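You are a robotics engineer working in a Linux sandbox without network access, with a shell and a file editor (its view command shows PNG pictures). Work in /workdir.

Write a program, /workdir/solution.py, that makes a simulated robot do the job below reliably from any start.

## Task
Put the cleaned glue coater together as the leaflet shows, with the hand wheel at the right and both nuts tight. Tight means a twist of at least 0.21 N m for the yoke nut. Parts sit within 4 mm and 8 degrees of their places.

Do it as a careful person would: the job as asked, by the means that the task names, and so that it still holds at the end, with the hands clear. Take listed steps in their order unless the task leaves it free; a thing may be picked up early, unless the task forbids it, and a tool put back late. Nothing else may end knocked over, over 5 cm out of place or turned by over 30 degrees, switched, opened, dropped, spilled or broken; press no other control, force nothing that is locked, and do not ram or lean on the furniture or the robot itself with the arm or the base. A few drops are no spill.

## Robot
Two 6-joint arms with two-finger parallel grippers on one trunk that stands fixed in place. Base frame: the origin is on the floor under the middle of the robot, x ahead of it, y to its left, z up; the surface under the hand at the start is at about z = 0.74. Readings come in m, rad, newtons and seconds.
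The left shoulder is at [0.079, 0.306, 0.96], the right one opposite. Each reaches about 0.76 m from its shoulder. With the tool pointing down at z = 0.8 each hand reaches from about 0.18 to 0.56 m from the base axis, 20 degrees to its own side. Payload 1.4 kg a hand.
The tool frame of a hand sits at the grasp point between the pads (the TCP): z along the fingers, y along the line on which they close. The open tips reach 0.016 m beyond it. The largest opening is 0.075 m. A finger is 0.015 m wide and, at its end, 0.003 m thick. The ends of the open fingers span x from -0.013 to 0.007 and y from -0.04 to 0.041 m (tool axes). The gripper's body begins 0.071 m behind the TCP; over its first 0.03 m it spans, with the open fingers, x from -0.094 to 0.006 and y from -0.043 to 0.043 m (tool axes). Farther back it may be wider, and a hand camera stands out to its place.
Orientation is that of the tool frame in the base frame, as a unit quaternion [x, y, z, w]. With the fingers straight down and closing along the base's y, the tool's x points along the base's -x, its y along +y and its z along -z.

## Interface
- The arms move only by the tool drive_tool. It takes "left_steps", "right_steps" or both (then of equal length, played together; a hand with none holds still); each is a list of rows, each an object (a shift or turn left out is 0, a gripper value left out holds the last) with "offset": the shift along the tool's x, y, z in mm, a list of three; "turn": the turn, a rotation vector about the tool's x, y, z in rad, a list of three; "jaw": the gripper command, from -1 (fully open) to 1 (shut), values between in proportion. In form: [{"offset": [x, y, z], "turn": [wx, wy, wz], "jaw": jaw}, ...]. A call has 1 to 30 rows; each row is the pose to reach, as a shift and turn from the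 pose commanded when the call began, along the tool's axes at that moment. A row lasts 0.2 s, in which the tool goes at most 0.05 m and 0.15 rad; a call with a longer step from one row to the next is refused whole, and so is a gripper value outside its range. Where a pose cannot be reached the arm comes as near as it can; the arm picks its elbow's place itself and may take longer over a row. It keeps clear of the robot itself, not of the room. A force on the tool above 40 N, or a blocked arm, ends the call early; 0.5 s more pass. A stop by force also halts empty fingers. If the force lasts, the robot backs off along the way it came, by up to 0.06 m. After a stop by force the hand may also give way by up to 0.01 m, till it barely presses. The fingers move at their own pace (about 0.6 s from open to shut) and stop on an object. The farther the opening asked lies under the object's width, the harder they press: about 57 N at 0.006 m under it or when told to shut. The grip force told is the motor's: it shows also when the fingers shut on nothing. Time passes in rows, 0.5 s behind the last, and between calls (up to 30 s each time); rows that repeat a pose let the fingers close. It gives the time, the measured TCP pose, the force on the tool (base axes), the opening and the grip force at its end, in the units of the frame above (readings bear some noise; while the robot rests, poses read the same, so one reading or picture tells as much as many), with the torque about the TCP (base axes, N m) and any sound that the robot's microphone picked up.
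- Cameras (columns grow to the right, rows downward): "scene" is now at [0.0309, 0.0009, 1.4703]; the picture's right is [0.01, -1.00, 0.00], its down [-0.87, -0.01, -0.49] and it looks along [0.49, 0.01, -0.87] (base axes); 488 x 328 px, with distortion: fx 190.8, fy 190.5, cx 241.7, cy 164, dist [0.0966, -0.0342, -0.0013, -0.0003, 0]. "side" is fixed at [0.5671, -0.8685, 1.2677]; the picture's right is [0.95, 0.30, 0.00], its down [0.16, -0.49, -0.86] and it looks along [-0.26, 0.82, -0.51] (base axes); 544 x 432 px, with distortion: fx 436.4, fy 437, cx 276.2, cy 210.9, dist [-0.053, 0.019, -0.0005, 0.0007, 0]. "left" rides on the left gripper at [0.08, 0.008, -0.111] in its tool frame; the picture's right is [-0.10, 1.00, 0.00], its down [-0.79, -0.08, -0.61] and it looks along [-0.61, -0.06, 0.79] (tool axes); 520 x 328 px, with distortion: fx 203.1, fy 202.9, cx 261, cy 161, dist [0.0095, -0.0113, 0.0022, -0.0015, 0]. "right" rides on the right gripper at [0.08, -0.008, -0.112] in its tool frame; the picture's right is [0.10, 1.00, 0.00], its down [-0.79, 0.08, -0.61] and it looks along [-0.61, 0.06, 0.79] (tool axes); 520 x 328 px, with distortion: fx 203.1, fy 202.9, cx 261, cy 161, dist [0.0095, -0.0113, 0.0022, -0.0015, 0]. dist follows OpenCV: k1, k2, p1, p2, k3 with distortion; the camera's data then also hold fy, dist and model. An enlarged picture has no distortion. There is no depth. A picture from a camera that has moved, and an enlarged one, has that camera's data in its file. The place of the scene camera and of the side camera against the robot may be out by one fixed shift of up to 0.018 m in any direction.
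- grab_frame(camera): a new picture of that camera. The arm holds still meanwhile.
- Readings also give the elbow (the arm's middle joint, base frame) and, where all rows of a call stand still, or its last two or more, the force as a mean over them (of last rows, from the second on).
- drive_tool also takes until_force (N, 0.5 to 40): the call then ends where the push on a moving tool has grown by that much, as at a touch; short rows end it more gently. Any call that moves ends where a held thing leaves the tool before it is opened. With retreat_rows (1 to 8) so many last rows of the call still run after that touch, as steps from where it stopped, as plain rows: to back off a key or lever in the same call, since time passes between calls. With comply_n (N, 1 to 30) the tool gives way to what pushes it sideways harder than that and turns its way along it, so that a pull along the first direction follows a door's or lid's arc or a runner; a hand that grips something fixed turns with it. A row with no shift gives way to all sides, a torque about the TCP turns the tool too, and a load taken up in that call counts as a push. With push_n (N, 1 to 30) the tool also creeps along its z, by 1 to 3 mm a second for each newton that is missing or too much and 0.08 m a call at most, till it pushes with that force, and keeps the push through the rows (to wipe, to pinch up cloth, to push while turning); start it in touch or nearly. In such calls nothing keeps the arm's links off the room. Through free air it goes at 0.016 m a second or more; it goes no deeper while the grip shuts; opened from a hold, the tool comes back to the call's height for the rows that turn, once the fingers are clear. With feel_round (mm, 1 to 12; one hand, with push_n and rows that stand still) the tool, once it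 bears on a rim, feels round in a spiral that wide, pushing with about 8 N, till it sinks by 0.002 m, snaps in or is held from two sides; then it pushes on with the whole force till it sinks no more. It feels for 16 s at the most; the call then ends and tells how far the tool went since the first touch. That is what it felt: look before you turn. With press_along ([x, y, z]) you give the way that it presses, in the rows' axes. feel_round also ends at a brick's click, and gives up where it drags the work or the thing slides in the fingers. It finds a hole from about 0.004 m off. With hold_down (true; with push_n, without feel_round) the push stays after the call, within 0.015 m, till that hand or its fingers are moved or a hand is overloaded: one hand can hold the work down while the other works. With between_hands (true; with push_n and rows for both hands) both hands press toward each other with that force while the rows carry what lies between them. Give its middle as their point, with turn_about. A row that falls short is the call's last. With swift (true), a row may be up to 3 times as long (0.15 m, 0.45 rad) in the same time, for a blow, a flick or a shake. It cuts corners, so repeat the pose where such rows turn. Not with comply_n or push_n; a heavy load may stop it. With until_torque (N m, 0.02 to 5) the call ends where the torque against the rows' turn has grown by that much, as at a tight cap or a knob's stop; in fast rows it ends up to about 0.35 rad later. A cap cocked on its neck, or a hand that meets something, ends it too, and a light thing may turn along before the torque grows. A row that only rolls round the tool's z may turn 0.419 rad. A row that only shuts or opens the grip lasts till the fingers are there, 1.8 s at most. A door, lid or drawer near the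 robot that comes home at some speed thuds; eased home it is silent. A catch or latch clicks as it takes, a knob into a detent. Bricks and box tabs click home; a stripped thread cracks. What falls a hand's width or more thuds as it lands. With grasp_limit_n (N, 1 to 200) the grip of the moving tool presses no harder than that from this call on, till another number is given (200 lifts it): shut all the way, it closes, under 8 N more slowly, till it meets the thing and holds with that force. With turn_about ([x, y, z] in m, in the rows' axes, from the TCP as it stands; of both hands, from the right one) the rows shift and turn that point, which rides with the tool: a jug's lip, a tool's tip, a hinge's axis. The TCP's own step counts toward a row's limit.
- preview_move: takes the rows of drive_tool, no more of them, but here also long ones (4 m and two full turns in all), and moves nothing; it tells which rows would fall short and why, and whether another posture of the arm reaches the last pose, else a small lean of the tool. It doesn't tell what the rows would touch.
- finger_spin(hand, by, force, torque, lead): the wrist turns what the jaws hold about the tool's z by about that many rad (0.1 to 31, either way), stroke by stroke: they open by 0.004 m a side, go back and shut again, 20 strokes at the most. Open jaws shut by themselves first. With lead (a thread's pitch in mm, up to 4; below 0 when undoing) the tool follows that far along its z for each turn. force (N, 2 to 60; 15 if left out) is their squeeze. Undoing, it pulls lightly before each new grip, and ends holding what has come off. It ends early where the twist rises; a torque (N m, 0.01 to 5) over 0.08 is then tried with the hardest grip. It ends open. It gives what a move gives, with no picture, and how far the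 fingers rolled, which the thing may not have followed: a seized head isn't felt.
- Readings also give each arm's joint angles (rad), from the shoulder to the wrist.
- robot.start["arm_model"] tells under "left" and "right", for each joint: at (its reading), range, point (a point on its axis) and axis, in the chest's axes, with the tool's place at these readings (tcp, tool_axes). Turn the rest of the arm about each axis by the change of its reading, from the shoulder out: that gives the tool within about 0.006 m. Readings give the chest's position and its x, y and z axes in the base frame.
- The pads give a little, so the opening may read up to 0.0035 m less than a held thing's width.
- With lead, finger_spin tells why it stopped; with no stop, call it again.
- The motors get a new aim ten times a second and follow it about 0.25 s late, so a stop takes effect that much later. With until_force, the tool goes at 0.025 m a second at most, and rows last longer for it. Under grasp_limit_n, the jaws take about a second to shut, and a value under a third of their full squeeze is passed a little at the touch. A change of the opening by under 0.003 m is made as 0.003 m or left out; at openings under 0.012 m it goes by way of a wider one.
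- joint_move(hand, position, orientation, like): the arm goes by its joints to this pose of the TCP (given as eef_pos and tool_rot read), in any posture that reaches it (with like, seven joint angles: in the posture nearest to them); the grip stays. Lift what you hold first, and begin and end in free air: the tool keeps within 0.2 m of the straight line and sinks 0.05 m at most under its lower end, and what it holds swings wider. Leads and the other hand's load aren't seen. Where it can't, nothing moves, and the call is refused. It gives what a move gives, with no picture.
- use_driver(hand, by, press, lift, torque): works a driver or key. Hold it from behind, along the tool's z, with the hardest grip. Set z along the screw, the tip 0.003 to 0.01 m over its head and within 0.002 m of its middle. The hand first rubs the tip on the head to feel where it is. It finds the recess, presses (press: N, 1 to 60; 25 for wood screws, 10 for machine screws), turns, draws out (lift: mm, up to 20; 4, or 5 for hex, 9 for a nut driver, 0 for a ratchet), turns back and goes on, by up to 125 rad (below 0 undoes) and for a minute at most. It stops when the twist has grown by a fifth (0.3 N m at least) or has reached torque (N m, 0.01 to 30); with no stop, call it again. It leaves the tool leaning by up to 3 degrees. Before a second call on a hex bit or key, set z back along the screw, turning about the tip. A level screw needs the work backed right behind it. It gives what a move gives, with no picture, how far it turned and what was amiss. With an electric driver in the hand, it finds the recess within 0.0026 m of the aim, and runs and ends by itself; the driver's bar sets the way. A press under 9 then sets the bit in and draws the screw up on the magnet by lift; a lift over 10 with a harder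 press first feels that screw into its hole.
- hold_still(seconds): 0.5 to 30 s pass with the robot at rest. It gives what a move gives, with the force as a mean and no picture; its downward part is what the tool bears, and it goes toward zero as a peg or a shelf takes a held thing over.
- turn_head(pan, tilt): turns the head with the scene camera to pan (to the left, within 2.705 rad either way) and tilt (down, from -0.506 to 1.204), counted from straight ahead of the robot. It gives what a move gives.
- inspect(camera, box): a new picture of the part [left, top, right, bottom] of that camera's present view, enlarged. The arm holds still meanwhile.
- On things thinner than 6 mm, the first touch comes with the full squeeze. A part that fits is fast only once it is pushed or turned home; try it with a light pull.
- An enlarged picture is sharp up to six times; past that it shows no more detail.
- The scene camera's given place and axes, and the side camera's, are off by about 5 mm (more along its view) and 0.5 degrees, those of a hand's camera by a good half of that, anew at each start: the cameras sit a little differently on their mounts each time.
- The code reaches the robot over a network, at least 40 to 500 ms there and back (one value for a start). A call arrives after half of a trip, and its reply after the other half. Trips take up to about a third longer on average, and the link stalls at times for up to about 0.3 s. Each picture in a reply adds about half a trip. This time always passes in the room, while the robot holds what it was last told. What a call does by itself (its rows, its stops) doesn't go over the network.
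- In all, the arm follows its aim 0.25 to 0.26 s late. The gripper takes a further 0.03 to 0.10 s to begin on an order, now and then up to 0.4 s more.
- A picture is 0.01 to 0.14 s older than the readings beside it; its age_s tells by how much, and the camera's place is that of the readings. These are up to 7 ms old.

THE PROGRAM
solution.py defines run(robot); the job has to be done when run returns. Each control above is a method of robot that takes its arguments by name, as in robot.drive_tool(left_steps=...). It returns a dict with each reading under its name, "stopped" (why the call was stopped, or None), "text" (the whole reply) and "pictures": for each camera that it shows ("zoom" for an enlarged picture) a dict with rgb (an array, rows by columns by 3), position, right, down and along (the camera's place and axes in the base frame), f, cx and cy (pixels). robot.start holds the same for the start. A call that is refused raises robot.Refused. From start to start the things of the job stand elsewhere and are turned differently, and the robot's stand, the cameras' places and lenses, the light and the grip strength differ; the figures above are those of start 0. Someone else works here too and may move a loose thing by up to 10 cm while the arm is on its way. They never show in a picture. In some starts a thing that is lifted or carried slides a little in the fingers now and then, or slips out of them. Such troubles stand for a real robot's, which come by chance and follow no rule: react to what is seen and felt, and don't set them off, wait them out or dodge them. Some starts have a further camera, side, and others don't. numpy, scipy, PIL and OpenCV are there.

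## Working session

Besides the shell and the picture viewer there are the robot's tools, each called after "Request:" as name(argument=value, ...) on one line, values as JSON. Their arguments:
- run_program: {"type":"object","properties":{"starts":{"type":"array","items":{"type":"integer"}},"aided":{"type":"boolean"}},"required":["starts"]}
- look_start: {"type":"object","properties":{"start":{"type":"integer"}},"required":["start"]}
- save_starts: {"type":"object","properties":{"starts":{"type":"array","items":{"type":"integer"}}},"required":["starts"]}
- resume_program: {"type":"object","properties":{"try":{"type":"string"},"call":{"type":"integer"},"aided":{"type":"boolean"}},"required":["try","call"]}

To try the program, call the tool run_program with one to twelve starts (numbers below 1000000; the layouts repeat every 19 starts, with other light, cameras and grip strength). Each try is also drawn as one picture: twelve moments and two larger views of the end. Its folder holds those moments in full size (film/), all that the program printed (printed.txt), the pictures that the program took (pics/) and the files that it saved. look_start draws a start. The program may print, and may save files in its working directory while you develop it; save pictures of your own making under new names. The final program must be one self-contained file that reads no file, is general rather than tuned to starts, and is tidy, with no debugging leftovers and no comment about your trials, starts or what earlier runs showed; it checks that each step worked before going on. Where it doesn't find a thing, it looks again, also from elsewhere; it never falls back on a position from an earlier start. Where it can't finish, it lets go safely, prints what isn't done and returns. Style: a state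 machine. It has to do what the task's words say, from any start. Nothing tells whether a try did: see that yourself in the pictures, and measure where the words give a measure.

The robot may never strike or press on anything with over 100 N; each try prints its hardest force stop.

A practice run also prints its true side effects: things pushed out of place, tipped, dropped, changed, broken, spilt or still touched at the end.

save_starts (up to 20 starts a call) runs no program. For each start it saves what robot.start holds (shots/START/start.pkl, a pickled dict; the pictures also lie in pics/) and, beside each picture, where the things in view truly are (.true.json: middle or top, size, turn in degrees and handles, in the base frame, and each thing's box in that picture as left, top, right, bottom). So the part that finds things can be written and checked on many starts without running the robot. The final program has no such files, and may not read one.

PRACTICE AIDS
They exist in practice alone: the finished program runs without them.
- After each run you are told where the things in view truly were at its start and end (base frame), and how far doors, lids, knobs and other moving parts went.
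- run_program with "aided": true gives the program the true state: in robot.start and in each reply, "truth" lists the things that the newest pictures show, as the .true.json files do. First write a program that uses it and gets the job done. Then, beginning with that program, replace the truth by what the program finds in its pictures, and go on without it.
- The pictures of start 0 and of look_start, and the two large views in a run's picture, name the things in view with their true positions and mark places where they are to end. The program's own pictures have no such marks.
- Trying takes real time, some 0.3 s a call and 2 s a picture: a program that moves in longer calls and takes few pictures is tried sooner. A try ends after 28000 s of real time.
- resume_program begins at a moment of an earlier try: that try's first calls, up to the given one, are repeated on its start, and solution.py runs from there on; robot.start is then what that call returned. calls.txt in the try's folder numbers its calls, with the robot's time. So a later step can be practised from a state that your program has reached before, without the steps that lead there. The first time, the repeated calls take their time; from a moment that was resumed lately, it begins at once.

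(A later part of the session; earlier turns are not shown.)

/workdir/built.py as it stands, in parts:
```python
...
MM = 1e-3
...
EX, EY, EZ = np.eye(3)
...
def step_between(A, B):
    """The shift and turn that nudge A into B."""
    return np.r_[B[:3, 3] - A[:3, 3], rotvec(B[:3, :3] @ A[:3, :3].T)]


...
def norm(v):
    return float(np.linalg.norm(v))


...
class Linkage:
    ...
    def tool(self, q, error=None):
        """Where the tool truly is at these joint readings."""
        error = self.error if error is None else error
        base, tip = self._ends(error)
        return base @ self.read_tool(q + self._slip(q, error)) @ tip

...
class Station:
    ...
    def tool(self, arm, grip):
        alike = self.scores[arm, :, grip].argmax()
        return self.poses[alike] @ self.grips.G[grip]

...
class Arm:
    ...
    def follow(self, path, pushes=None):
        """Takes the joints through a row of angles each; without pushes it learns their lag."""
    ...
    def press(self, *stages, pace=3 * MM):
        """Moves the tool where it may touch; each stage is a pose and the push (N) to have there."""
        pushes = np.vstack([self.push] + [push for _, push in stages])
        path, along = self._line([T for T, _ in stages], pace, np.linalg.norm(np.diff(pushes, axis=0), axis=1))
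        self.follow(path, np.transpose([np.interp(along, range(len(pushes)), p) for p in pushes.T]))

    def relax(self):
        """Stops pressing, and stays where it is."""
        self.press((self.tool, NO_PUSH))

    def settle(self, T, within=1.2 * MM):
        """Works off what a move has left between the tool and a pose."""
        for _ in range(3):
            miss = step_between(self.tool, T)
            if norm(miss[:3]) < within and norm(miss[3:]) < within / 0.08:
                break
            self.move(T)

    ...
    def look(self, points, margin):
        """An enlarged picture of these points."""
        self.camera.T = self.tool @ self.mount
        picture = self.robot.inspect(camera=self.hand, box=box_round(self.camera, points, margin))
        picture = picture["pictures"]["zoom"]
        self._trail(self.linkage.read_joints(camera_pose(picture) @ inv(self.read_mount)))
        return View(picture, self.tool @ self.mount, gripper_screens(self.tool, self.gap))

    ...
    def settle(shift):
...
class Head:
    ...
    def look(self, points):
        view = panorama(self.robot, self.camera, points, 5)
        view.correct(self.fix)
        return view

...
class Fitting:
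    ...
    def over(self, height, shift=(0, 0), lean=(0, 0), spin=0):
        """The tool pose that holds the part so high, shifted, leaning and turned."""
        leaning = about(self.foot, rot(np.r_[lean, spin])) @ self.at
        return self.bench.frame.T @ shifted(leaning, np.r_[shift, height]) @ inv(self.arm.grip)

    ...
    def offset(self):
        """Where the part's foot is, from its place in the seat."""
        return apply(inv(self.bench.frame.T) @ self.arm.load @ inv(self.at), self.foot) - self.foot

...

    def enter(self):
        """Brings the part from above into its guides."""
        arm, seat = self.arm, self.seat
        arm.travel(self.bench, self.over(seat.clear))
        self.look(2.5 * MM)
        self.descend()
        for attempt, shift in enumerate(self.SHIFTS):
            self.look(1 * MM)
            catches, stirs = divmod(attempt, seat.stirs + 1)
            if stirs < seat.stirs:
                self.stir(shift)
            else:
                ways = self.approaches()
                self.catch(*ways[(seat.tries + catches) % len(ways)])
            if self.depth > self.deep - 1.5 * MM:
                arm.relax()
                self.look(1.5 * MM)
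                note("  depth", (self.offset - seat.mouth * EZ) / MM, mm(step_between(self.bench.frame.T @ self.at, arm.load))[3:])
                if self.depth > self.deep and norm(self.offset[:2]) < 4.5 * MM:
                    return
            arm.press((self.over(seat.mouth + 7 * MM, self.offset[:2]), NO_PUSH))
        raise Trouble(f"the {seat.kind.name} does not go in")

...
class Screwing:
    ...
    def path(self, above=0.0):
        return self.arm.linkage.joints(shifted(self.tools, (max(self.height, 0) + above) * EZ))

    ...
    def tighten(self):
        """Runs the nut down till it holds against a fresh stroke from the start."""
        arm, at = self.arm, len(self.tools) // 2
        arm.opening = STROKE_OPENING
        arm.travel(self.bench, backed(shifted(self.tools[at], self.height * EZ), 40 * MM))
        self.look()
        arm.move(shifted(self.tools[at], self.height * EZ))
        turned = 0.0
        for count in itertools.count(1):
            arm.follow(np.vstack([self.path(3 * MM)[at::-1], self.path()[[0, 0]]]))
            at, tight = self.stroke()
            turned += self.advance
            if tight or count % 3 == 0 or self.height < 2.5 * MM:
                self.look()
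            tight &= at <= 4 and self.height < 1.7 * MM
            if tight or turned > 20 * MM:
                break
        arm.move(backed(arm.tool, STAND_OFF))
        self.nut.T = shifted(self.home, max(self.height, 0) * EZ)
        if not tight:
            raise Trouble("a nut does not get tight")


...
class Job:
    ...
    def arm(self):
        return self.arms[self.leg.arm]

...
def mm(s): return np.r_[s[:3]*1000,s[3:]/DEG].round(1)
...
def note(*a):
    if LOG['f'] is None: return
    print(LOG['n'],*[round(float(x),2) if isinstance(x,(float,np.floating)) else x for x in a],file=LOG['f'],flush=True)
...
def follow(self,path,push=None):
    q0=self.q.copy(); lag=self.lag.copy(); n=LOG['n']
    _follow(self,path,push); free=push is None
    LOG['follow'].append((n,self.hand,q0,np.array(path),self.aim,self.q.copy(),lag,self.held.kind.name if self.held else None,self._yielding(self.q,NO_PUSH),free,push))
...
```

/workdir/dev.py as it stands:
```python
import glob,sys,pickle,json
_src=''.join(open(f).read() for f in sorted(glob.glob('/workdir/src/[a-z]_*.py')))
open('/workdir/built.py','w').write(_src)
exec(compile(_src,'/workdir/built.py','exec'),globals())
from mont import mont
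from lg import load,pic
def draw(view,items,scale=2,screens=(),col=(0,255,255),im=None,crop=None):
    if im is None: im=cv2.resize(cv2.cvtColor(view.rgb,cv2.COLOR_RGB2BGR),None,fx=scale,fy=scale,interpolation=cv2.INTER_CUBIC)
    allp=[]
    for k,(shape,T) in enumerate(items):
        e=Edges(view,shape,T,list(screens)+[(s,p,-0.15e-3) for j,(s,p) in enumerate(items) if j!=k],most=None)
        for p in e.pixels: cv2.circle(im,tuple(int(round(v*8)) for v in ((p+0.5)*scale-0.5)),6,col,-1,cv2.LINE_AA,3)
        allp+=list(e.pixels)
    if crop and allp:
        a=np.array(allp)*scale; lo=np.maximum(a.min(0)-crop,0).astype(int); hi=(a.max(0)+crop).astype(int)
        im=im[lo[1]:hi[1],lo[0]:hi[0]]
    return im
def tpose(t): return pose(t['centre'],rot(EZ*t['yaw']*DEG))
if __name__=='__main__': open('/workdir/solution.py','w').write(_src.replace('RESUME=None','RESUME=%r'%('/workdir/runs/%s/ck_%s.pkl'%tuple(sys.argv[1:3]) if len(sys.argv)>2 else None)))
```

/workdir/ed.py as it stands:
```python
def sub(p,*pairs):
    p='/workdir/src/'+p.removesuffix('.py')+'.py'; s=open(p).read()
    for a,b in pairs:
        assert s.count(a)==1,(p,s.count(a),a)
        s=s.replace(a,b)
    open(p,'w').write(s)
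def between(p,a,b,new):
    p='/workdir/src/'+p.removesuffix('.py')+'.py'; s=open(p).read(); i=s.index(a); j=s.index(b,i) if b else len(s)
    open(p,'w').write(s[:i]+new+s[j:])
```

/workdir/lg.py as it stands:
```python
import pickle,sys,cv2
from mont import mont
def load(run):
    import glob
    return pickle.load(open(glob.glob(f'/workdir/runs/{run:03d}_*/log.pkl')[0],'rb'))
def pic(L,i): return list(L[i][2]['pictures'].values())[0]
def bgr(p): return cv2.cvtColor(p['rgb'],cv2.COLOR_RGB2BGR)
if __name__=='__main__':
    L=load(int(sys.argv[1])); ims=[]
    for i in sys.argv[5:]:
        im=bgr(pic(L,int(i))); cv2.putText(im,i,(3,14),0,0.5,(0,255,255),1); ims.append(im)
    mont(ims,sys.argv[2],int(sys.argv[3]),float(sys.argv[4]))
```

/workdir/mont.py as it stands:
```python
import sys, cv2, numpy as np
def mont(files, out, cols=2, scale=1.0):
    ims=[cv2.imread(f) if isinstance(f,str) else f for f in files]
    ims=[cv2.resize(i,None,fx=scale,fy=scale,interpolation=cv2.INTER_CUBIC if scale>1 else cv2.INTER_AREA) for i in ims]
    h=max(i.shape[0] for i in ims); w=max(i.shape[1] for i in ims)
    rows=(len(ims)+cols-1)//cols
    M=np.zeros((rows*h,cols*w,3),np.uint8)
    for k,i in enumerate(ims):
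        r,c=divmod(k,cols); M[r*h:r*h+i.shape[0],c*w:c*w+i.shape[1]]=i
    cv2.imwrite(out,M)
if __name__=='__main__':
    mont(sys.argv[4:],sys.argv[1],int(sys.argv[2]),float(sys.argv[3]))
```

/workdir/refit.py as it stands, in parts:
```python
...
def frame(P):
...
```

```bash
cd /workdir && cat src/j_job.py; cat src/x_dev.py
```

```text
# ---------------------------------------------------------------- the job

class State(enum.Enum):
    (SURVEY, CALIBRATE, MAKE_ROOM, PULL, CHOOSE, INSPECT, RAKE, TAKE, SET_DOWN, FIT, CHECK, SCREW,
     RECOVER, SEARCH, FINISH, END) = range(16)


class Job:
    """The state machine.  Each state is a method that returns the next state."""

    PATIENCE = 14

    def __init__(self, robot):
        self.head = Head(robot)
        self.arms = [Arm(robot, hand) for hand in HANDS]
        self.arms[0].other, self.arms[1].other = self.arms[::-1]
        self.linkages = [arm.linkage for arm in self.arms]
        self.steps = leaflet_steps()
        self.bench = self.thing = self.seat = self.leg = self.berth = None
        self.calibrated = self.in_doubt = False
        self.detours = self.pulls = 0
        self.slack_nuts = []

    def run(self, state=State.SURVEY):
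        while state is not State.END:
            checkpoint(self, state)
            try:
                state = getattr(self, state.name.lower())()
            except Trouble as trouble:
                print(f"{state.name.lower()}: {trouble}")
                note("TROUBLE", trouble)
                self.detours += 1
                if isinstance(trouble, Lost) and trouble.thing:
                    self.bench.give_up(trouble.thing)
                elif state in (State.FIT, State.TAKE) and not isinstance(trouble, Slipped):
                    self.leg.shun(self.bench)
                if state is State.FINISH:
                    state = State.END
                else:
                    state = State.RECOVER if self.detours < self.PATIENCE + 4 else State.FINISH
        self.report()

    @property
    def arm(self):
        return self.arms[self.leg.arm]

    def free_arm(self, index):
        """An arm, once the other one is out of its way."""
        self.arms[1 - index].park(self.bench)
        return self.arms[index]

    def nearer_arm(self, place):
        return self.free_arm(int(np.argmin([norm(place - linkage.shoulder) for linkage in self.linkages])))

    def open_seats(self):
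        """The free seats of the leaflet's next step."""
        return next((free for free in ([s for s in step if not s.thing] for step in self.steps) if free), [])

    def survey(self):
        """Finds the frame, the mats, the parts and what else stands in the way."""
        for arm in self.arms:
            arm.rise()
        self.bench = self.head.survey()
        return State.CALIBRATE

    def calibrate(self):
        """Lets each arm learn its errors against the frame."""
        bench = self.bench
        for arm in self.arms:
            calibrate(arm, bench)
            arm.park(bench)
        if follow_frame(self.head.look(extent(FRAME.shape, bench.frame.T)), bench):
            raise Trouble("the frame has moved")
        self.calibrated, self.berth = True, berth(bench)
        return State.MAKE_ROOM

    def make_room(self):
        """Takes loose parts out of the way on which the frame slides into the arms' reach."""
        bench = self.bench
        if norm(self.berth[:3, 3] - bench.frame.place) > 20 * MM and self.pulls < 3:
            reserved = swept(bench.frame.T, self.berth)
            way = cKDTree(reserved[:, :2])
            blocking = [t for t in bench.loose() if way.query(t.cloud[:, :2])[0].min() < 18 * MM]
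            if self.clear_away(blocking, reserved):
                return State.TAKE
            if all(way.query(t.cloud[:, :2])[0].min() > 5 * MM for t in blocking):
                return State.PULL
        self.berth = None
        return State.CHOOSE

    def clear_away(self, things, reserved):
        """Plans to take one of these things to a free spot off the reserved points; tells whether there is a way."""
        for thing in things:
            legs = plan_aside(self.bench, self.linkages, thing, reserved)
            if legs:
                self.thing, self.leg = thing, legs[0]
                return True
        return False

    def pull(self):
        """Slides the frame, which is too heavy to lift, toward the robot."""
        bench, self.thing = self.bench, self.bench.frame
        self.pulls += 1
        self.leg = plan_pull(bench, self.linkages, self.berth)
        note("PULL", bench.frame.place, self.berth[:3, 3], self.leg and (HANDS[self.leg.arm], self.leg.width, inv(bench.frame.T)[:3] @ self.leg.take[:, 3]))
        if not self.leg or not self.grasp():
            return State.MAKE_ROOM
        arm = self.arm
        start, force = arm.tool, 6.0
        goal = shifted(start, (self.berth[:3, 3] - bench.frame.place) * (1, 1, 0))
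        for _ in range(30):
            here = np.r_[arm.tool[:2, 3], start[2, 3]]
            left = goal[:3, 3] - here
            if norm(left) < 4 * MM or force > 27:
                break
            step = unit(left) * min(norm(left), 15 * MM)
            arm.press((pose(here + step, start[:3, :3]), force * unit(left) + 10 * EZ), pace=4 * MM)
            force += 150 * (here + step - arm.tool[:3, 3]) @ unit(left)
            note("  pull", force, mm(step_between(goal, arm.tool)))
        arm.relax()
        arm.relax()
        self.let_go(arm, self.leg.opening)
        find_frame(arm, bench)
        return State.MAKE_ROOM

    def choose(self):
        """Picks the leaflet's next part and the way to its seat."""
        bench, seats = self.bench, self.open_seats()
        if self.detours > self.PATIENCE or not (seats or self.slack_nuts):
            return State.FINISH
        if self.in_doubt:
            return State.SEARCH
        if self.berth is not None:
            return State.MAKE_ROOM
        if self.slack_nuts:
            return State.SCREW
        loose = bench.loose(seats[0].kind)
        if not loose:
            self.detours, bench.misses = self.detours + 2, []
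            raise Lost(f"no {seats[0].kind.name} is in sight")
        for thing, seat in itertools.product(loose, seats):
            if not thing.inspected and norm(thing.place - apply(bench.frame.T, seat.at[:3, 3])) < 12 * MM:
                self.thing, self.seat = thing, seat
                return State.CHECK
        plans = [(*plan(bench, self.linkages, thing, seats), thing) for thing in loose]
        legs, worth, self.thing = max(plans, key=lambda p: p[1] + 2 * (p[2] is self.thing))
        doubtful = self.thing.T[2, 2] < 0.8 and self.thing.kind in (LOWER, UPPER, NUT)
        if legs and (self.thing.inspected or not doubtful):
            self.leg = legs[0]
            note("PLAN", self.thing.kind.name, len(legs), HANDS[self.leg.arm], self.leg.width * 1000, worth, np.degrees(np.arccos(-self.leg.take[2, 2])), np.degrees(np.arccos(-self.leg.leave[2, 2])))
            return State.TAKE
        if not self.thing.inspected:
            return State.INSPECT
        self.detours += 1
        place = self.thing.place
        legs = plan_fetch(bench, self.linkages, self.thing) if self.thing.kind in SMALL_PARTS else None
        if legs:
            self.leg = legs[0]
            note("FETCH", HANDS[self.leg.arm], self.leg.goal.T[:3, 3])
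            return State.TAKE
        if min(norm(place - linkage.shoulder) for linkage in self.linkages) > 0.62:
            return State.RAKE
        if self.clear_away(*obstacles(bench, self.linkages, self.thing, seats)):
            return State.TAKE
        raise Trouble(f"no way is found to bring the {self.thing.kind.name} to its place")

    def inspect(self):
        """Looks at a loose part from close by and from two sides."""
        bench, thing = self.bench, self.thing
        arm, views = self.nearer_arm(thing.place), []
        for _ in tour(arm, bench, thing, 4):
            views.append(arm.look(extent(thing.kind.shape, thing.T), 40 * MM))
            if len(views) == 2:
                break
        found = recognise(views, bench, thing, 42 * MM)
        if found.share < 0.47:
            raise Lost(f"the {thing.kind.name} is not where it was", thing)
        thing.T, thing.inspected = found.T, True
        return State.CHOOSE

    def rake(self):
        """Drags a part that lies out of the fingers' reach nearer, with a fingertip on its top."""
        bench, thing = self.bench, self.thing
        way = plan_rake(bench, self.linkages, thing)
        if not way:
            raise Trouble(f"the {thing.kind.name} is out of reach")
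        arm, touch, drag = self.free_arm(way[0]), way[1], way[2]
        note("RAKE", drag / MM, np.degrees(np.arccos(-touch[2, 2])), arm.linkage.joints(touch))
        arm.opening = 0.0
        arm.travel(bench, shifted(touch, 20 * MM * EZ + 20 * MM * unit(drag)))
        found = recognise([arm.look(extent(thing.kind.shape, thing.T), 15 * MM)], bench, thing, 12 * MM)
        miss = found.T[:3, 3] - thing.place
        if found.share < 0.4 or norm(miss) > 15 * MM:
            raise Lost(f"the {thing.kind.name} is not where it was", thing)
        touch = shifted(touch, miss)
        arm.move(shifted(touch, 14 * MM * EZ), shifted(touch, 5 * MM * EZ), pace=4 * MM)
        arm.settle(shifted(touch, 5 * MM * EZ))
        note("  over", mm(step_between(touch, arm.tool)))
        arm.press((touch, -3 * EZ), pace=2 * MM)
        note("  touch", mm(step_between(touch, arm.tool)))
        arm.press((shifted(touch, drag), 2 * unit(drag) - 3 * EZ), pace=3 * MM)
        note("  dragged", mm(step_between(touch, arm.tool)))
        arm.press((shifted(arm.tool, 25 * MM * EZ), NO_PUSH))
        thing.T = shifted(found.T, 0.7 * drag)
        return State.INSPECT

    def grasp(self):
        """Looks at the thing from close by and shuts the fingers on it, unless it lies otherwise than planned."""
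        bench, thing, leg = self.bench, self.thing, self.leg
        arm, hold = self.free_arm(leg.arm), inv(thing.T) @ leg.take
        arm.opening = leg.opening
        arm.travel(bench, backed(leg.take, STAND_OFF))
        found = measure_loose(arm, bench, thing)
        miss = step_between(thing.T, found)
        thing.T = found
        if norm(miss[:3]) > 8 * MM or norm(miss[3:]) > 8 * DEG:
            self.detours += 0.5
            return False
        goal = thing.T @ hold
        arm.move(backed(goal, 35 * MM), backed(goal, 20 * MM), goal, pace=6 * MM)
        arm.settle(goal)
        note("  settled", mm(step_between(goal, arm.tool)))
        arm.grip = inv(arm.tool) @ thing.T
        arm.grip[1, 3] = inv(hold)[1, 3]
        arm.set_jaws(0.0)
        note("  gap", arm.gap / MM, leg.width / MM)
        arm.held, arm.held_gap = thing, arm.gap
        sound = abs(arm.gap - leg.width + 1 * MM) < 3.5 * MM if leg.start.kind is thing.kind else arm.gap > 5 * MM
        if not sound:
            self.let_go(arm, leg.opening)
            raise Trouble(f"the {thing.kind.name} does not sit right in the fingers")
        return True

    def let_go(self, arm, opening):
        if arm.held is self.bench.frame:
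            self.bench.move_frame(level(arm.load))
        else:
            arm.held.T, arm.held.inspected = arm.load, False
        arm.held = None
        arm.relax()
        arm.set_jaws(opening)
        if arm.gap < opening - 1.5 * MM:
            arm.set_jaws(arm.gap - 3 * MM)
        arm.withdraw()

    def take(self):
        """Picks the part up and measures it in the fingers."""
        if not self.grasp():
            return State.CHOOSE
        arm = self.arm
        arm.move(shifted(arm.tool, self.leg.start.lift * EZ))
        view = arm.look(extent(self.thing.kind.shape, arm.load), 6 * MM)
        if not measure_grip(arm, self.bench, view, 2 * MM) and arm.gap < 3 * MM:
            raise Trouble(f"the {self.thing.kind.name} is not in the fingers")
        return State.FIT if isinstance(self.leg.goal, SeatStation) else State.SET_DOWN

    def put(self, arm, rest, tool):
        """Sets the held part down in a pose that the tool was to reach."""
        thing = arm.held
        goal = thing.kind.nearest(rest, tool @ arm.grip)
        if thing.kind.axis is not None:
            goal[:3, :3] = swing(tool[:3, :3] @ arm.grip[:3, :3] @ thing.kind.axis,
                                 goal[:3, :3] @ thing.kind.axis) @ tool[:3, :3] @ arm.grip[:3, :3]
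        arm.travel(self.bench, shifted(goal, LIFT * EZ) @ inv(arm.grip))
        measure_grip(arm, self.bench, arm.look(extent(thing.kind.shape, arm.load), 8 * MM), 1.5 * MM)
        arm.press((shifted(goal, -3 * MM * EZ) @ inv(arm.grip), NO_PUSH), pace=5 * MM)
        note("set down", mm(step_between(goal, arm.load)))
        self.let_go(arm, self.leg.opening)
        thing.T = shifted(goal, (thing.place - goal[:3, 3]) * (1, 1, 0))

    def set_down(self):
        self.put(self.arm, self.leg.goal.T, self.leg.leave)
        self.detours += 1
        return State.CHOOSE

    def fit(self):
        """Brings the held part into its seat and lets go of it."""
        fitting = Fitting(self.arm, self.bench, self.leg)
        fitting.enter()
        fitting.lower()
        self.let_go(self.arm, self.leg.width + fitting.seat.spare)
        self.seat = fitting.seat
        return State.CHECK

    def check(self):
        """Looks whether the part that was let go sits in its seat."""
        bench, thing, seat = self.bench, self.thing, self.seat
        seat.tries += 1
        busy = [arm for arm in self.arms if not arm.parked]
        T = find_in_seat(busy[0] if busy else self.free_arm(seat.tries % 2), bench, thing, seat)
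        if T is None:
            raise Lost(f"the {thing.kind.name} does not show in its seat", thing if seat.tries % 2 == 0 else None)
        if seat.off(inv(bench.frame.T) @ T) >= 1:
            note("NOT SEATED")
            thing.T, thing.inspected = T, True
            self.detours += 1
            return State.CHOOSE
        thing.seat, seat.thing, self.detours = seat, thing, 0
        thing.T = shifted(thing.T, (T[:3, 3] - thing.place) * (0.6, 0.6, 1 if thing.kind is NUT else 0.6))
        if thing.kind is NUT:
            self.slack_nuts = [seat] + [t.seat for t in bench.things if t.kind is NUT and t.seat and t is not thing]
        return State.CHOOSE

    def screw(self):
        """Tightens a nut; the first one is tried again after the second."""
        seat = self.slack_nuts[0]
        strokes = plan_strokes(self.bench, self.linkages, seat)
        if not strokes:
            raise Trouble("no arm can turn the nut")
        arm, tools = strokes[int(self.detours) % len(strokes)]
        note("STROKES", arm, len(tools), np.degrees(np.arccos(-tools[0, 2, 2])))
        Screwing(self.free_arm(arm), self.bench, seat, tools).tighten()
        self.detours = 0
        self.slack_nuts.pop(0)
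        return State.CHOOSE

    def recover(self):
        """Empties the hands and takes them clear of the work."""
        if not self.calibrated:
            return State.SURVEY
        self.in_doubt = True
        for arm in self.arms:
            if not arm.parked:
                self.empty(arm)
        return State.CHOOSE

    def empty(self, arm):
        """Sets down what a hand still holds, and draws the hand back."""
        bench, thing = self.bench, arm.held
        arm.relax()
        if thing is bench.frame:
            return self.let_go(arm, self.leg.opening)
        if thing and arm.gap < 3 * MM:
            view = arm.look(extent(thing.kind.shape, arm.load), 8 * MM)
            if self.leg.width > 6 * MM or not measure_grip(arm, bench, view, 2 * MM):
                bench.things.remove(thing)
                thing = arm.held = None
        if not thing:
            if arm.opening < arm.gap - 3 * MM:
                arm.set_jaws(min(arm.gap + 12 * MM, WIDEST))
            return arm.withdraw(35 * MM)
        lift = bench.frame.place[2] + STUD_TOP * MM + 10 * MM if bench.in_frame(arm.load) else TABLE_Z + LIFT
        arm.press((shifted(arm.tool, max(lift - thing.kind.lowest(arm.load), 0) * EZ), NO_PUSH), pace=5 * MM)
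        measure_grip(arm, bench, arm.look(extent(thing.kind.shape, arm.load), 10 * MM), 3 * MM)
        rest = plan_release(bench, arm.linkage, thing, arm.grip, self.leg.opening, self.leg.start.T)
        if not rest:
            raise Trouble(f"there is no place to set the {thing.kind.name} down")
        self.put(arm, *rest)

    def search(self):
        """Looks over the bench anew with the head and, for a part that it does not see, with the hands."""
        bench = self.bench
        for arm in self.arms:
            arm.park(bench)
        view = self.head.look(WORK_AREA.corners)
        if follow_frame(view, bench) and len(bench.assembly()) == 1:
            self.berth, self.pulls = berth(bench), 0
        suspects = review(view, bench)
        self.in_doubt, seats = False, self.open_seats()
        if not seats or bench.loose(seats[0].kind):
            return State.CHOOSE
        kind = seats[0].kind
        suspects = [(merit, thing) for merit, thing in suspects if thing.kind is kind]
        around = apply(bench.frame.T, np.array([(0, 0.1, 0), (0, -0.1, 0), (0.13, 0, 0), (-0.13, 0, 0)]))
        for place in [*around, *(apply(T, (x, 0, 0)) for T in bench.mats for x in (-0.1, 0.12))]:
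            arm = self.nearer_arm(place)
            for _ in tour(arm, bench, Thing(SLEEVE, pose(place + 0.02 * EZ)), 1, steep=3):
                scan = Scan(arm.look(place[None], 0.12), bench)
                scan.unknown *= silhouette(scan.view, SEARCH_AREA, pose(place))
                suspects += [found for found in scan.candidates(kind, 1) if scan.is_new(found[1])]
            if any(merit > 0.72 for merit, _ in suspects):
                break
        if not suspects:
            return State.CHOOSE
        self.thing = max(suspects, key=lambda s: s[0])[1]
        bench.things.append(self.thing)
        return State.INSPECT

    def finish(self):
        """Leaves both hands empty and clear of the work."""
        for arm in self.arms if self.bench else ():
            if arm.held:
                below = self.bench.height_of(arm.held.kind, arm.load) if arm.held is not self.bench.frame else 0
                for _ in range(int(below / (5 * MM)) + 2):
                    height = arm.tool[2, 3]
                    arm.press((shifted(arm.tool, -5 * MM * EZ), NO_PUSH))
                    if height - arm.tool[2, 3] < 1.5 * MM:
                        break
                self.let_go(arm, self.leg.opening)
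            arm.park(self.bench)
        return State.END

    def report(self):
        missing = [seat.kind.name for step in self.steps for seat in step if not seat.thing]
        missing += ["tightening a nut"] * len(self.slack_nuts)
        print("Not done: " + ", ".join(missing) if missing else "The glue coater is together and both nuts are tight.")


import re, pickle, sys, time, traceback
np.set_printoptions(precision=3, suppress=True, linewidth=200)
KINDS={'coater frame':FRAME,'glue trough':TROUGH,'feed table':FEED,'steel roller':STEEL,'rubber roller':RUBBER,'yoke':YOKE,'lower bearing':LOWER,'middle bearing':MIDDLE,'upper bearing':UPPER,'spring sleeve':SLEEVE,'yoke nut':NUT}
def wrap(a): return (a+np.pi)%(2*np.pi)-np.pi
def mm(s): return np.r_[s[:3]*1000,s[3:]/DEG].round(1)
LOG={'n':0,'f':None,'truth':{}, 'trace':[]}
def note(*a):
    if LOG['f'] is None: return
    print(LOG['n'],*[round(float(x),2) if isinstance(x,(float,np.floating)) else x for x in a],file=LOG['f'],flush=True)
class Spy:
    def __init__(s,r): s.r=r; s.start=r.start; s.Refused=r.Refused
    def __getattr__(s,name):
        def call(**kw):
            r=getattr(s.r,name)(**kw); LOG['n']+=1
            if 'truth' in r and r.get('pictures'): LOG['last']=r['truth']
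            LOG['trace'].append((name,kw,{k:v for k,v in r.items() if k!='pictures'}))
            if r.get('stopped'): note('STOPPED',r['stopped'])
            for l in r['text'].split('\n'):
                if not re.match(r'(stops so far|clock|left.|right.|chest|head pan|taken|truth|stopped)|.*f, cx and cy',l) or 'out of reach' in l: note('TEXT',l[:200])
            return r
        return call
LOG['fits']=[]; LOG['follow']=[]; LOG['jpg']={}
_fit=fit
def fit(views,bodies,T,known=None,reach=3*MM,screens=(),anchor=None,most=500):
    r=_fit(views,bodies,T,known,reach,screens,anchor,most)
    if LOG['f'] is not None:
        names={id(k.shape):n for n,k in KINDS.items()}
        for v in views:
            if not hasattr(v,'key'):
                v.key=len(LOG['jpg']); LOG['jpg'][v.key]=(LOG['n'],cv2.imencode('.jpg',v.rgb,[cv2.IMWRITE_JPEG_QUALITY,96])[1],v.f,v.centre,v.T)
        sc={id(FINGER_SCREENS[1]):'f1',id(FINGER_SCREENS[-1]):'f-1',id(PALM_SCREEN):'palm',**names}
        for v in views: LOG['jpg'][v.key]=LOG['jpg'][v.key][:4]+(v.T,[(sc.get(id(s)),p,w) for s,p,w in v.screens])
        LOG['fits'].append((LOG['n'],[v.key for v in views],[(names.get(id(s)),p) for s,p in bodies],T,r.T,r.share,r.score,[(sc.get(id(s)),p,w) for s,p,w in screens],known))
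    return r
_follow=Arm.follow
def follow(self,path,push=None):
    q0=self.q.copy(); lag=self.lag.copy(); n=LOG['n']
    _follow(self,path,push); free=push is None
    LOG['follow'].append((n,self.hand,q0,np.array(path),self.aim,self.q.copy(),lag,self.held.kind.name if self.held else None,self._yielding(self.q,NO_PUSH),free,push))
Arm.follow=follow
def dump(): pickle.dump({k:LOG[k] for k in('trace','fits','follow','jpg')},open('trace.pkl','wb'))
def tp(t):
    k=KINDS[t['name']]; T=pose(t['centre'],rot(EZ*t['yaw']*DEG)); c=(k.shape.low+k.shape.high)/2
    return k,T@pose(-c+(1.5e-3*EZ+0*c if 0 else 0)) if k is not FRAME else T@pose((0,0.0178,-0.074))
_map=map_bench
def map_bench(view,frame):
    if LOG['f'] not in (None,sys.stdout): pickle.dump((view.rgb,view.f,view.centre,view.T,LOG.get('last')),open('pano.pkl','wb'))
    return _map(view,frame)
def truth_note(job):
    robot=job.head.robot; robot.grab_frame(camera='side' if 'side' in robot.start['pictures'] else 'scene'); fr=[t for t in LOG['last'] if t['name']=='coater frame']
    F=tp(fr[0])[1] if fr else job.bench.frame.T
    for t in LOG['last']:
        if job.thing and KINDS.get(t['name']) is job.thing.kind:
            p=apply(inv(F),np.array(t['centre']))
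            if t['name']=='coater frame': note('   TRUE',F[:3,3],t['yaw'],t['tilt'],'believed',job.bench.frame.place,yaw_of(job.bench.frame.T)/DEG)
            elif LOG.get('state') is State.RAKE: note('   TRUE',t['name'],t['centre'],t['tilt'])
            elif abs(p[0])<0.13 and abs(p[1])<0.1: note('   TRUE',t['name'],(p*1000).round(0),(t['yaw']-yaw_of(F)/DEG+180)%360-180,t['tilt'])
class Pk(pickle.Pickler):
    def persistent_id(s,o):
        if isinstance(o,Kind): return [n for n,k in KINDS.items() if k.name==o.name][0]
        if isinstance(o,Spy): return 'robot'
        if isinstance(o,Shape) and any(o is v for v in STANDS.values()): return 'steel roller' if o is FORKS else 'yoke'
        if isinstance(o,View): return None
    def reducer_override(s,o):
        if type(o).__module__==Job.__module__ and not isinstance(o,(type,Kind,enum.Enum)) and hasattr(o,'__dict__') and not callable(o):
            d={k:v for k,v in o.__dict__.items() if k not in('scores','checked','grips','cloud','_tones','rgb')}
            return (__import__('types').SimpleNamespace,(),{**d,'_cls':type(o).__name__})
        return NotImplemented
def revive(o,seen):
    if id(o) in seen: return seen[id(o)]
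    if type(o).__name__=='SimpleNamespace':
        n=seen[id(o)]=object.__new__(globals()[o._cls])
        for k,v in o.__dict__.items():
            if k!='_cls': setattr(n,k,revive(v,seen))
        return n
    if isinstance(o,list):
        n=seen[id(o)]=[]; n+=[revive(v,seen) for v in o]; return n
    return o
def thaw(path,robot):
    class Un(pickle.Unpickler):
        def persistent_load(s,p): return robot if p=='robot' else KINDS[p]
    job,state,n=Un(open(path,'rb')).load()
    job=revive(job,{})
    for a,b in zip(sum(job.steps,[]),sum(leaflet_steps(),[])):
        a.__dict__.update({k:v for k,v in b.__dict__.items() if k not in('thing','tries')})
    job.bench.mats=[m[0] if isinstance(m,tuple) else m for m in job.bench.mats]
    job.arms[0].other,job.arms[1].other=job.arms[::-1]
    job.bench.__dict__.setdefault('stands',[]); job.bench.__dict__.setdefault('backdrop',None)
    job.bench.stands=[(STANDS[k] if isinstance(k,Kind) else k,T) for k,T in job.bench.stands]
    for l in job.linkages: l.__dict__.setdefault('drift',np.eye(4))
    for k,v in Job.DEFAULTS.items(): job.__dict__.setdefault(k,v)
    return job,State[state],n
def checkpoint(job,state):
    if LOG.get('state') in(State.CHECK,State.PULL,State.RAKE) and 'last' in LOG: truth_note(job)
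    LOG['state']=state; note('STATE',state.name)
    Pk(open(f'ck_{LOG["n"]}.pkl','wb')).dump((job,state.name,LOG['n']))
Job.DEFAULTS={}
RESUME=None
def run(robot):
    LOG['f']=open('notes.txt','w'); robot=Spy(robot)
    try:
        if RESUME:
            job,state,LOG['n']=thaw(RESUME,robot)
        else: job,state=Job(robot),State.SURVEY
        job.run(state)
    except Exception: note(traceback.format_exc()); print('crash')
    dump()
```

```bash
cd /workdir && cat > /tmp/e1.py <<'EOF'
import sys; sys.path.insert(0,'/workdir')
from ed import *
sub('i_fit',
('''            if self.depth > self.deep - 1.5 * MM:
                arm.relax()
                self.look(1.5 * MM)
                note("  depth", (self.offset - seat.mouth * EZ) / MM, mm(step_between(self.bench.frame.T @ self.at, arm.load))[3:])
                if self.depth > self.deep and norm(self.offset[:2]) < 4.5 * MM:
                    return
''','''            if self.depth > self.deep - 1.5 * MM and self.entered():
                return
'''),
('''    def enter(self):
''','''    def entered(self, doubts=1):
        """Looks whether the part is in its guides; in doubt it is eased on and looked at again."""
        self.arm.relax()
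        self.look(1.5 * MM)
        note("  depth", (self.offset - self.seat.mouth * EZ) / MM, mm(step_between(self.bench.frame.T @ self.at, self.arm.load))[3:])
        aside = norm(self.offset[:2])
        if self.depth > self.deep and aside < 4.5 * MM:
            return True
        if not doubts or self.depth < self.deep - 2 * MM or aside > 8 * MM:
            return False
        lower = self.over(max(self.offset[2] - 4 * MM, self.drop), self.offset[:2] / 2)
        self.arm.press((lower, -1.5 * EZ), pace=2 * MM)
        return self.entered(doubts - 1)

    def enter(self):
'''),
('''            arm.follow(np.vstack([self.path(3 * MM)[at::-1], self.path()[[0, 0]]]))
''','''            arm.follow(np.vstack([self.path(3 * MM)[at::-1], self.path()[[0, 0]]]))
            arm.settle(arm.linkage.tool(self.path()[0]), 2.5 * MM)
'''))
EOF
python3 /tmp/e1.py && python3 dev.py && cat detall.sh && time bash detall.sh 2>&1 | tail -40
```

```text
(OMP_NUM_THREADS=1 python3 det.py -v 0 1 4 9 11 18 21 22 24 > /tmp/d1 2>&1 &  OMP_NUM_THREADS=1 python3 det.py -v 25 26 27 29 31 32 33 34 35 > /tmp/d2 2>&1; wait); cat /tmp/d1 /tmp/d2 | grep -v -E "candidate|spot frame| mat " | awk '/found/{m=0; for(i=1;i<=NF;i++) if($i ~ /^[01]\.[0-9]+$/){m=$i;break}; if(m<0.75) printf "%s %s; ",$3,m; next} {print}'
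Traceback (most recent call last):
  File "/workdir/det.py", line 7, in <module>
    t0=time.time(); F=spot0(v)
                      ~~~~~^^^
  File "/workdir/pans.py", line 15, in spot0
    v.carry(level(T)@inv(T)); return level(T)
    ^^^^^^^
AttributeError: 'View' object has no attribute 'carry'
Traceback (most recent call last):
  File "/workdir/det.py", line 7, in <module>
    t0=time.time(); F=spot0(v)
                      ~~~~~^^^
  File "/workdir/pans.py", line 15, in spot0
    v.carry(level(T)@inv(T)); return level(T)
    ^^^^^^^
AttributeError: 'View' object has no attribute 'carry'
real	0m3.736s
user	0m6.714s
sys	0m0.406s
```

```bash
cd /workdir && cat pans.py det.py; cat src/c_see.py
```

```text
from dev import *
def panos(pat='*'):
    seen={}
    for p in sorted(glob.glob(f'/workdir/runs/{pat}/pano.pkl')): seen[int(p.split('start')[1].split('/')[0])]=p
    for s,p in sorted(seen.items()):
        rgb,f,c,T,tr=pickle.load(open(p,'rb')); yield s,View(dict(rgb=rgb,f=f,cx=c[0],cy=c[1]),T),tr

def load_bench(s):
    things,mats,fx,front=pickle.load(open(f'/workdir/bench/{s}.pkl','rb')); K={k.name:k for k in KINDS.values()}
    b=Bench(Thing(FRAME,things[0][1])); b.things+=[Thing(K[n],T) for n,T in things[1:]]; b.mats,b.fixtures,b.front=mats,fx,front
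    return b
def spot0(v):
    T=spot_frame(v,[(FRAME.shape,ALONE)])
    if T is None: return None
    v.carry(level(T)@inv(T)); return level(T)
from pans import *
import dev
verbose='-v' in sys.argv; want=[int(a) for a in sys.argv[1:] if a.isdigit()]
if verbose: LOG['f']=sys.stdout
for s,v,tr in panos():
    if want and s not in want: continue
    t0=time.time(); F=spot0(v)
    if F is None: print(s,'NO FRAME'); continue
    b=Bench(Thing(FRAME,F)); b.mats=spot_mats(v,F); t1=time.time()
    sc=Scan(v,b); b.front=sc.table_edge(); sc.add_missing(); W=sc.walls(); t2=time.time()
    TF=tp([t for t in tr if t['name']=='coater frame'][0])[1]; M=F@inv(level(TF))
    out=[]
    for t in tr:
        k=KINDS.get(t['name'])
        if k in (None,FRAME): continue
        e=[norm(apply(x.T,(k.shape.low+k.shape.high)/2)-apply(M,np.array(t['centre'])))/MM for x in b.things if x.kind is k]
        if min(e,default=99)>7: out.append(f"{t['name']} {min(e,default=99):.0f} at {t['centre']} tilt {t['tilt']}")
    print(s,'frame %.1f deg'%(wrap(yaw_of(F)-yaw_of(TF))/DEG),'front %.0f mm %.1f deg'%(1000*b.inside(b.mats[0][:3,3]),(np.arctan2(b.front[1],b.front[0])-yaw_of(b.mats[0]))/DEG),len(b.things),'t %.0f %.0f'%(t1-t0,t2-t1),out,flush=True)
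    im=draw(v,[(t.kind.shape,t.T) for t in b.things]+[(MAT,m) for m in b.mats],1)
    for p in v.project(W[W[:,2]<.745])[0]: cv2.circle(im,tuple(p.astype(int)),3,(0,0,255),-1)
    y=np.array([-.5,.5]); L=v.project(np.c_[(-b.front[2]-b.front[1]*y)/b.front[0],y,[.74,.74]])[0].astype(int); cv2.line(im,tuple(L[0]),tuple(L[1]),(255,0,0),2)
    cv2.imwrite(f'v/det{s}.png',im); cv2.imwrite(f'v/odd{s}.png',(sc.odd*255).astype(np.uint8))


# ---------------------------------------------------------------- pictures

def tones_of(rgb, blur=0.8):
    """Brightness and two colour differences, nearly free of the light's strength."""
    soft = cv2.GaussianBlur(rgb.astype(np.float32), (0, 0), blur)
    soft += 22
    return cv2.transform(np.log(soft, out=soft), np.array([(1 / 3, 1 / 3, 1 / 3), (1.6, -1.6, 0), (0.6, 0.6, -1.2)]))


class View:
    """A picture without distortion, the pose of its camera, and what stands before that."""

    def __init__(self, picture, camera=None, screens=()):
        self.rgb, self.screens = picture["rgb"], list(screens)
        self.f = float(picture["f"])
        self.centre = np.array([picture["cx"], picture["cy"]], float)
        self.size = np.array(self.rgb.shape[1::-1])
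        self.T = camera_pose(picture) if camera is None else camera
        self.doubt = 2.5 * MM
        self._tones, self._outlines = {}, {}

    @property
    def eye(self):
        return self.T[:3, 3]

    def correct(self, motion):
        self.T, self.doubt = motion @ self.T, 1 * MM
        self.screens = [(shape, motion @ T, swell) for shape, T, swell in self.screens]

    def project(self, points):
        local = (np.asarray(points) - self.eye) @ self.T[:3, :3]
        depth = np.maximum(local[..., 2], 1e-3)
        return self.centre + self.f * local[..., :2] / depth[..., None], depth

    def ray(self, pixel):
        flat = (np.asarray(pixel, float) - self.centre) / self.f
        return unit(np.concatenate([flat, np.ones_like(flat[..., :1])], -1) @ self.T[:3, :3].T)

    def on_level(self, pixel, z):
        """Where the rays of pixels meet a level plane."""
        ray = self.ray(pixel)
        return self.eye + ray * ((z - self.eye[2]) / np.minimum(ray[..., 2:], -1e-3))

    def within(self, pixels, margin=2):
        return np.all((pixels > margin) & (pixels < self.size - 1 - margin), axis=-1)

    def tones(self, blur=0.8):
        if blur not in self._tones:
            self._tones[blur] = tones_of(self.rgb, blur)
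        return self._tones[blur]

    def outlines(self, shrink):
        if shrink not in self._outlines:
            self._outlines[shrink] = Outlines(self, shrink)
        return self._outlines[shrink]


def camera_pose(picture):
    u, _, v = np.linalg.svd(np.c_[picture["right"], picture["down"], picture["along"]])
    return pose(picture["position"], u @ v)


class Edges:
    """The edges of a placed shape as a view should show them."""

    def __init__(self, view, shape, T, screens=(), most=500):
        back = inv(T)
        index, points, weight, outline = shape.seen_from(apply(back, view.eye), most)
        points = apply(T, points)
        pixels, depth = view.project(points)
        keep = view.within(pixels) & (depth > 0.045)
        for other, place, swell in [*screens, *view.screens]:
            back = inv(place)
            keep[keep] = ~other.hides(apply(back, points[keep]), apply(back, view.eye), swell)
        self.index, self.outline = index[keep], outline[keep]
        self.points, self.pixels, self.depth = points[keep], pixels[keep], depth[keep]
        ahead = self.points + 1e-4 * shape.tangents[self.index] @ T[:3, :3].T
        along = (view.project(ahead)[0] - self.pixels) / 1e-4
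        self.weight = weight[keep] * np.linalg.norm(along, axis=1)
        self.along = unit(along)
        self.across = self.along[:, ::-1] * (1, -1)
        aslant = np.einsum("ij,ij->i", self.across, (self.pixels - view.centre) / view.f)
        self.rate = np.c_[self.across, -aslant] @ view.T[:3, :3].T * (view.f / self.depth)[:, None]
        self.scale = np.linalg.norm(self.rate, axis=1)

    def __len__(self):
        return len(self.index)

    def search(self, view, reach):
        """For each point the three clearest edges within reach (px) across it: offset (px) and firmness."""
        reach = np.broadcast_to(reach, len(self))[:, None]
        stride = np.maximum(reach / 12, 1)
        count = int(np.ceil((reach / stride).max(initial=1))) + 2
        steps = np.arange(-count, count + 1) * stride
        grid = (self.pixels[:, None, None] + steps[..., None, None] * self.across[:, None, None]
                + np.array([-1.5, 0, 1.5])[:, None] * (stride * self.along)[:, None, None])
        grid = grid.reshape(len(self), -1, 2).astype(np.float32)
        tones = view.tones(0.8 if np.median(stride) < 1.5 else 1.6)
        strip = cv2.remap(tones, grid[..., 0], grid[..., 1], cv2.INTER_LINEAR,
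                          borderMode=cv2.BORDER_REPLICATE).reshape(len(self), -1, 3, 3)
        mean = strip.mean(2)
        rise = np.linalg.norm(mean[:, 2:] - mean[:, :-2], axis=2)
        slant = np.linalg.norm(strip[:, 1:-1, 2] - strip[:, 1:-1, 0], axis=2) / 1.5
        before, here, after = rise[:, :-2], rise[:, 1:-1], rise[:, 2:]
        peak = (here >= before) & (here > after) & (np.abs(steps[:, 2:-2]) <= reach + 0.5)
        shift = 0.5 * (after - before) / np.maximum(2 * here - before - after, 1e-6)
        offsets = steps[:, 2:-2] + np.clip(shift, -0.5, 0.5) * stride
        clear = np.maximum(here - 1.5 * slant[:, 1:-1], 0)
        firm = peak * clear ** 2 / (clear ** 2 + 0.05 ** 2)
        best = np.argsort(-firm * here ** 0.3 * np.exp(-0.7 * (offsets / reach) ** 2), axis=1)[:, :3]
        return np.take_along_axis(offsets, best, 1), np.take_along_axis(firm, best, 1)

    def slopes(self, origin):
        """How the offsets change with a shift and a turn about origin."""
        return np.c_[self.rate, np.cross(self.points - origin, self.rate)]


class Fit:
    """A fitted pose, how sure it is, and how well the pictures bear it out."""

    def __init__(self, T, information, found, expected):
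        self.T, self.information = T, information
        self.found, self.expected = found, expected
        self.share = found / max(expected, 1e-9)
        self.score = found - 0.45 * expected


def prior(shift, turn_by, axes=None):
    """Information matrix of a pose known within so many m and rad."""
    spread = np.r_[np.broadcast_to(shift, 3), np.broadcast_to(turn_by, 3)].astype(float)
    frame = np.kron(np.eye(2), np.eye(3) if axes is None else axes[:3, :3])
    return frame @ np.diag(spread ** -2.0) @ frame.T


SCATTER = np.vstack([np.zeros(6), np.random.default_rng(0).normal(size=(79, 6)) * np.linspace(0.5, 1.4, 79)[:, None]])


def agree(slopes, offsets, weights, noise, known, pull, steps):
    """From each of the steps, climbs to where most found edges agree; gives the best step and its information."""
    products = (slopes[:, :, None] * slopes[:, None]).reshape(len(slopes), 36)
    for soft in (2.6, 2.0, 1.6, 1.3, 1.1, 1.0):
        miss = (offsets - (steps @ slopes.T)[..., None]) / (soft * noise)[:, None]
        shares = weights / (1 + miss * miss) ** 2
        nearest = shares.argmax(2)[..., None]
        support = np.take_along_axis(shares, nearest, 2)[..., 0]
        merit = support.sum(1) - 0.25 * np.einsum("ki,ij,kj->k", steps - pull, known, steps - pull)
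        trust = support / noise ** 2
        information = (trust @ products).reshape(-1, 6, 6) + known
        aims = (trust * np.take_along_axis(offsets[None], nearest, 2)[..., 0]) @ slopes + known @ pull
        steps = np.linalg.solve(information, aims[..., None])[..., 0]
        if soft < 2.1:
            order = np.argsort(-merit)[:len(steps) // 2 + 1]
            steps, information = steps[order], information[order]
    return steps[0], information[0]


def fit(views, bodies, T, known=None, reach=3 * MM, screens=(), anchor=None, most=500):
    """Moves a rigid group of shapes, by up to reach, till their edges lie on those in the views.

    bodies are (shape, pose in the group) pairs; screens are (shape, pose, swell)
    of things that may hide them; known is the information about anchor.
    """
    anchor = T if anchor is None else anchor
    known = prior(0.02, 0.3) if known is None else known
    finest = 2.5 * min(norm(v.eye - T[:3, 3]) / v.f for v in views)
    reaches = [reach * 0.45 ** k for k in range(5) if reach * 0.45 ** k > finest] + [0, 0]
    for turn_number, reach in enumerate(reaches):
        rows, found, expected = [], 0.0, 0.0
        for view, (k, (shape, place)) in itertools.product(views, enumerate(bodies)):
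            others = [(s, T @ p, -0.15 * MM) for j, (s, p) in enumerate(bodies) if j != k]
            edges = Edges(view, shape, T @ place, list(screens) + others, most)
            if not len(edges):
                continue
            near = np.maximum(0.12 / edges.depth, 1)
            wide = np.maximum(reach * edges.scale, 2.5 * near)
            offsets, firm = edges.search(view, wide)
            weight = edges.weight * np.where(edges.outline, 1.0, 0.6) / near ** 2
            found += weight @ (firm * np.exp(-0.5 * (offsets / near[:, None] / 1.2) ** 2)).max(1)
            expected += weight.sum()
            rows.append(np.c_[edges.slopes(T[:3, 3]), offsets, firm * weight[:, None] / 12,
                              np.maximum(wide / 9, 0.85 * near), edges.scale])
        if not rows:
            return Fit(T, known, 0.0, 0.0)
        slopes, offsets, weights, noise, scale = np.split(np.vstack(rows), (6, 9, 12, 13), axis=1)
        steps = np.zeros((1, 6))
        if reach and turn_number < 2:
            moved = slopes / scale / (0.2 * reach)
            steps = SCATTER @ np.linalg.inv(np.linalg.cholesky(known + moved.T @ moved / len(moved)))
        step, information = agree(slopes, offsets, weights, noise[:, 0], known, step_between(T, anchor), steps)
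        T = nudged(T, step)
    return Fit(T, information, found, expected)


def disc(radius):
    return cv2.getStructuringElement(cv2.MORPH_ELLIPSE, (2 * int(radius) + 1,) * 2)


class Outlines:
    """A reduced picture's edges, sorted by direction, for sliding shapes over."""

    BINS = 12

    def __init__(self, view, shrink):
        self.shrink = max(shrink, 1.0)
        size = np.round(view.size / self.shrink).astype(int)
        self.ratio = size / view.size
        firm, way = self._ridges(cv2.resize(tones_of(view.rgb, max(0.8, round(0.4 * self.shrink, 1))), tuple(size),
                                            interpolation=cv2.INTER_AREA))
        self.maps, self.pad = np.zeros((self.BINS, *firm.shape), np.int8), 0
        for k in range(self.BINS):
            along = firm * np.maximum(np.cos(2 * (way - k * np.pi / self.BINS)), 0) ** 3
            near, far = (cv2.dilate(along, kernel) for kernel in (np.ones((3, 3), np.uint8), disc(2)))
            self.maps[k] = 100 * np.maximum(np.maximum(along, 0.8 * near), 0.45 * far) - 35

    @staticmethod
    def _ridges(tones):
        """How firm an edge each pixel is, and the direction across it."""
        even = skew = 0
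        for plane in np.moveaxis(tones, 2, 0):
            dx, dy = (cv2.Sobel(plane, cv2.CV_32F, *order) / 4 for order in ((1, 0), (0, 1)))
            even, skew = even + dx * dx - dy * dy, skew + 2 * dx * dy
        rise, way = np.sqrt(np.hypot(even, skew)), 0.5 * np.arctan2(skew, even)
        rows, cols = np.indices(rise.shape, np.float32, sparse=True)
        beside = [cv2.remap(rise, cols + s * np.cos(way), rows + s * np.sin(way), cv2.INTER_LINEAR,
                            borderMode=cv2.BORDER_REPLICATE) for s in (-1, 1)]
        return (rise >= np.maximum(*beside)) * rise ** 2 / (rise ** 2 + 0.08 ** 2), way

    def slide(self, edges, span):
        """Scores of the edges at shifts up to span px of the full picture."""
        count = int(span / self.shrink)
        if count >= self.pad:
            more, self.pad = count + 1 - self.pad, count + 1
            self.maps = np.pad(self.maps, ((0, 0), (more, more), (more, more)), constant_values=-10)
        steps = np.arange(-count, count + 1)
        cols, rows = np.round((edges.pixels + 0.5) * self.ratio - 0.5).astype(int).T + self.pad - count
        bins = np.round(np.arctan2(edges.across[:, 1], edges.across[:, 0]) * self.BINS / np.pi).astype(int)
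        windows = np.lib.stride_tricks.sliding_window_view(self.maps, (len(steps),) * 2, (1, 2))
        taken = windows[bins % self.BINS, rows, cols].reshape(len(bins), -1)
        weight = edges.weight * np.where(edges.outline, 1.0, 0.6)
        return (weight.astype(np.float32) @ taken.astype(np.float32)).reshape(len(steps), -1), steps

    def best(self, view, shape, T, span, screens=(), most=160):
        """Score and pose of a shape's best place up to span m sideways from T."""
        edges = Edges(view, shape, T, screens, most)
        if not len(edges):
            return -np.inf, T
        pixel, depth = view.project(T[:3, 3])
        scores, steps = self.slide(edges, span * view.f / depth)
        row, col = np.unravel_index(scores.argmax(), scores.shape)
        moved = pixel + np.array([steps[col], steps[row]]) / self.ratio
        return float(scores[row, col]), about(view.eye, swing(view.ray(pixel), view.ray(moved))) @ T
```

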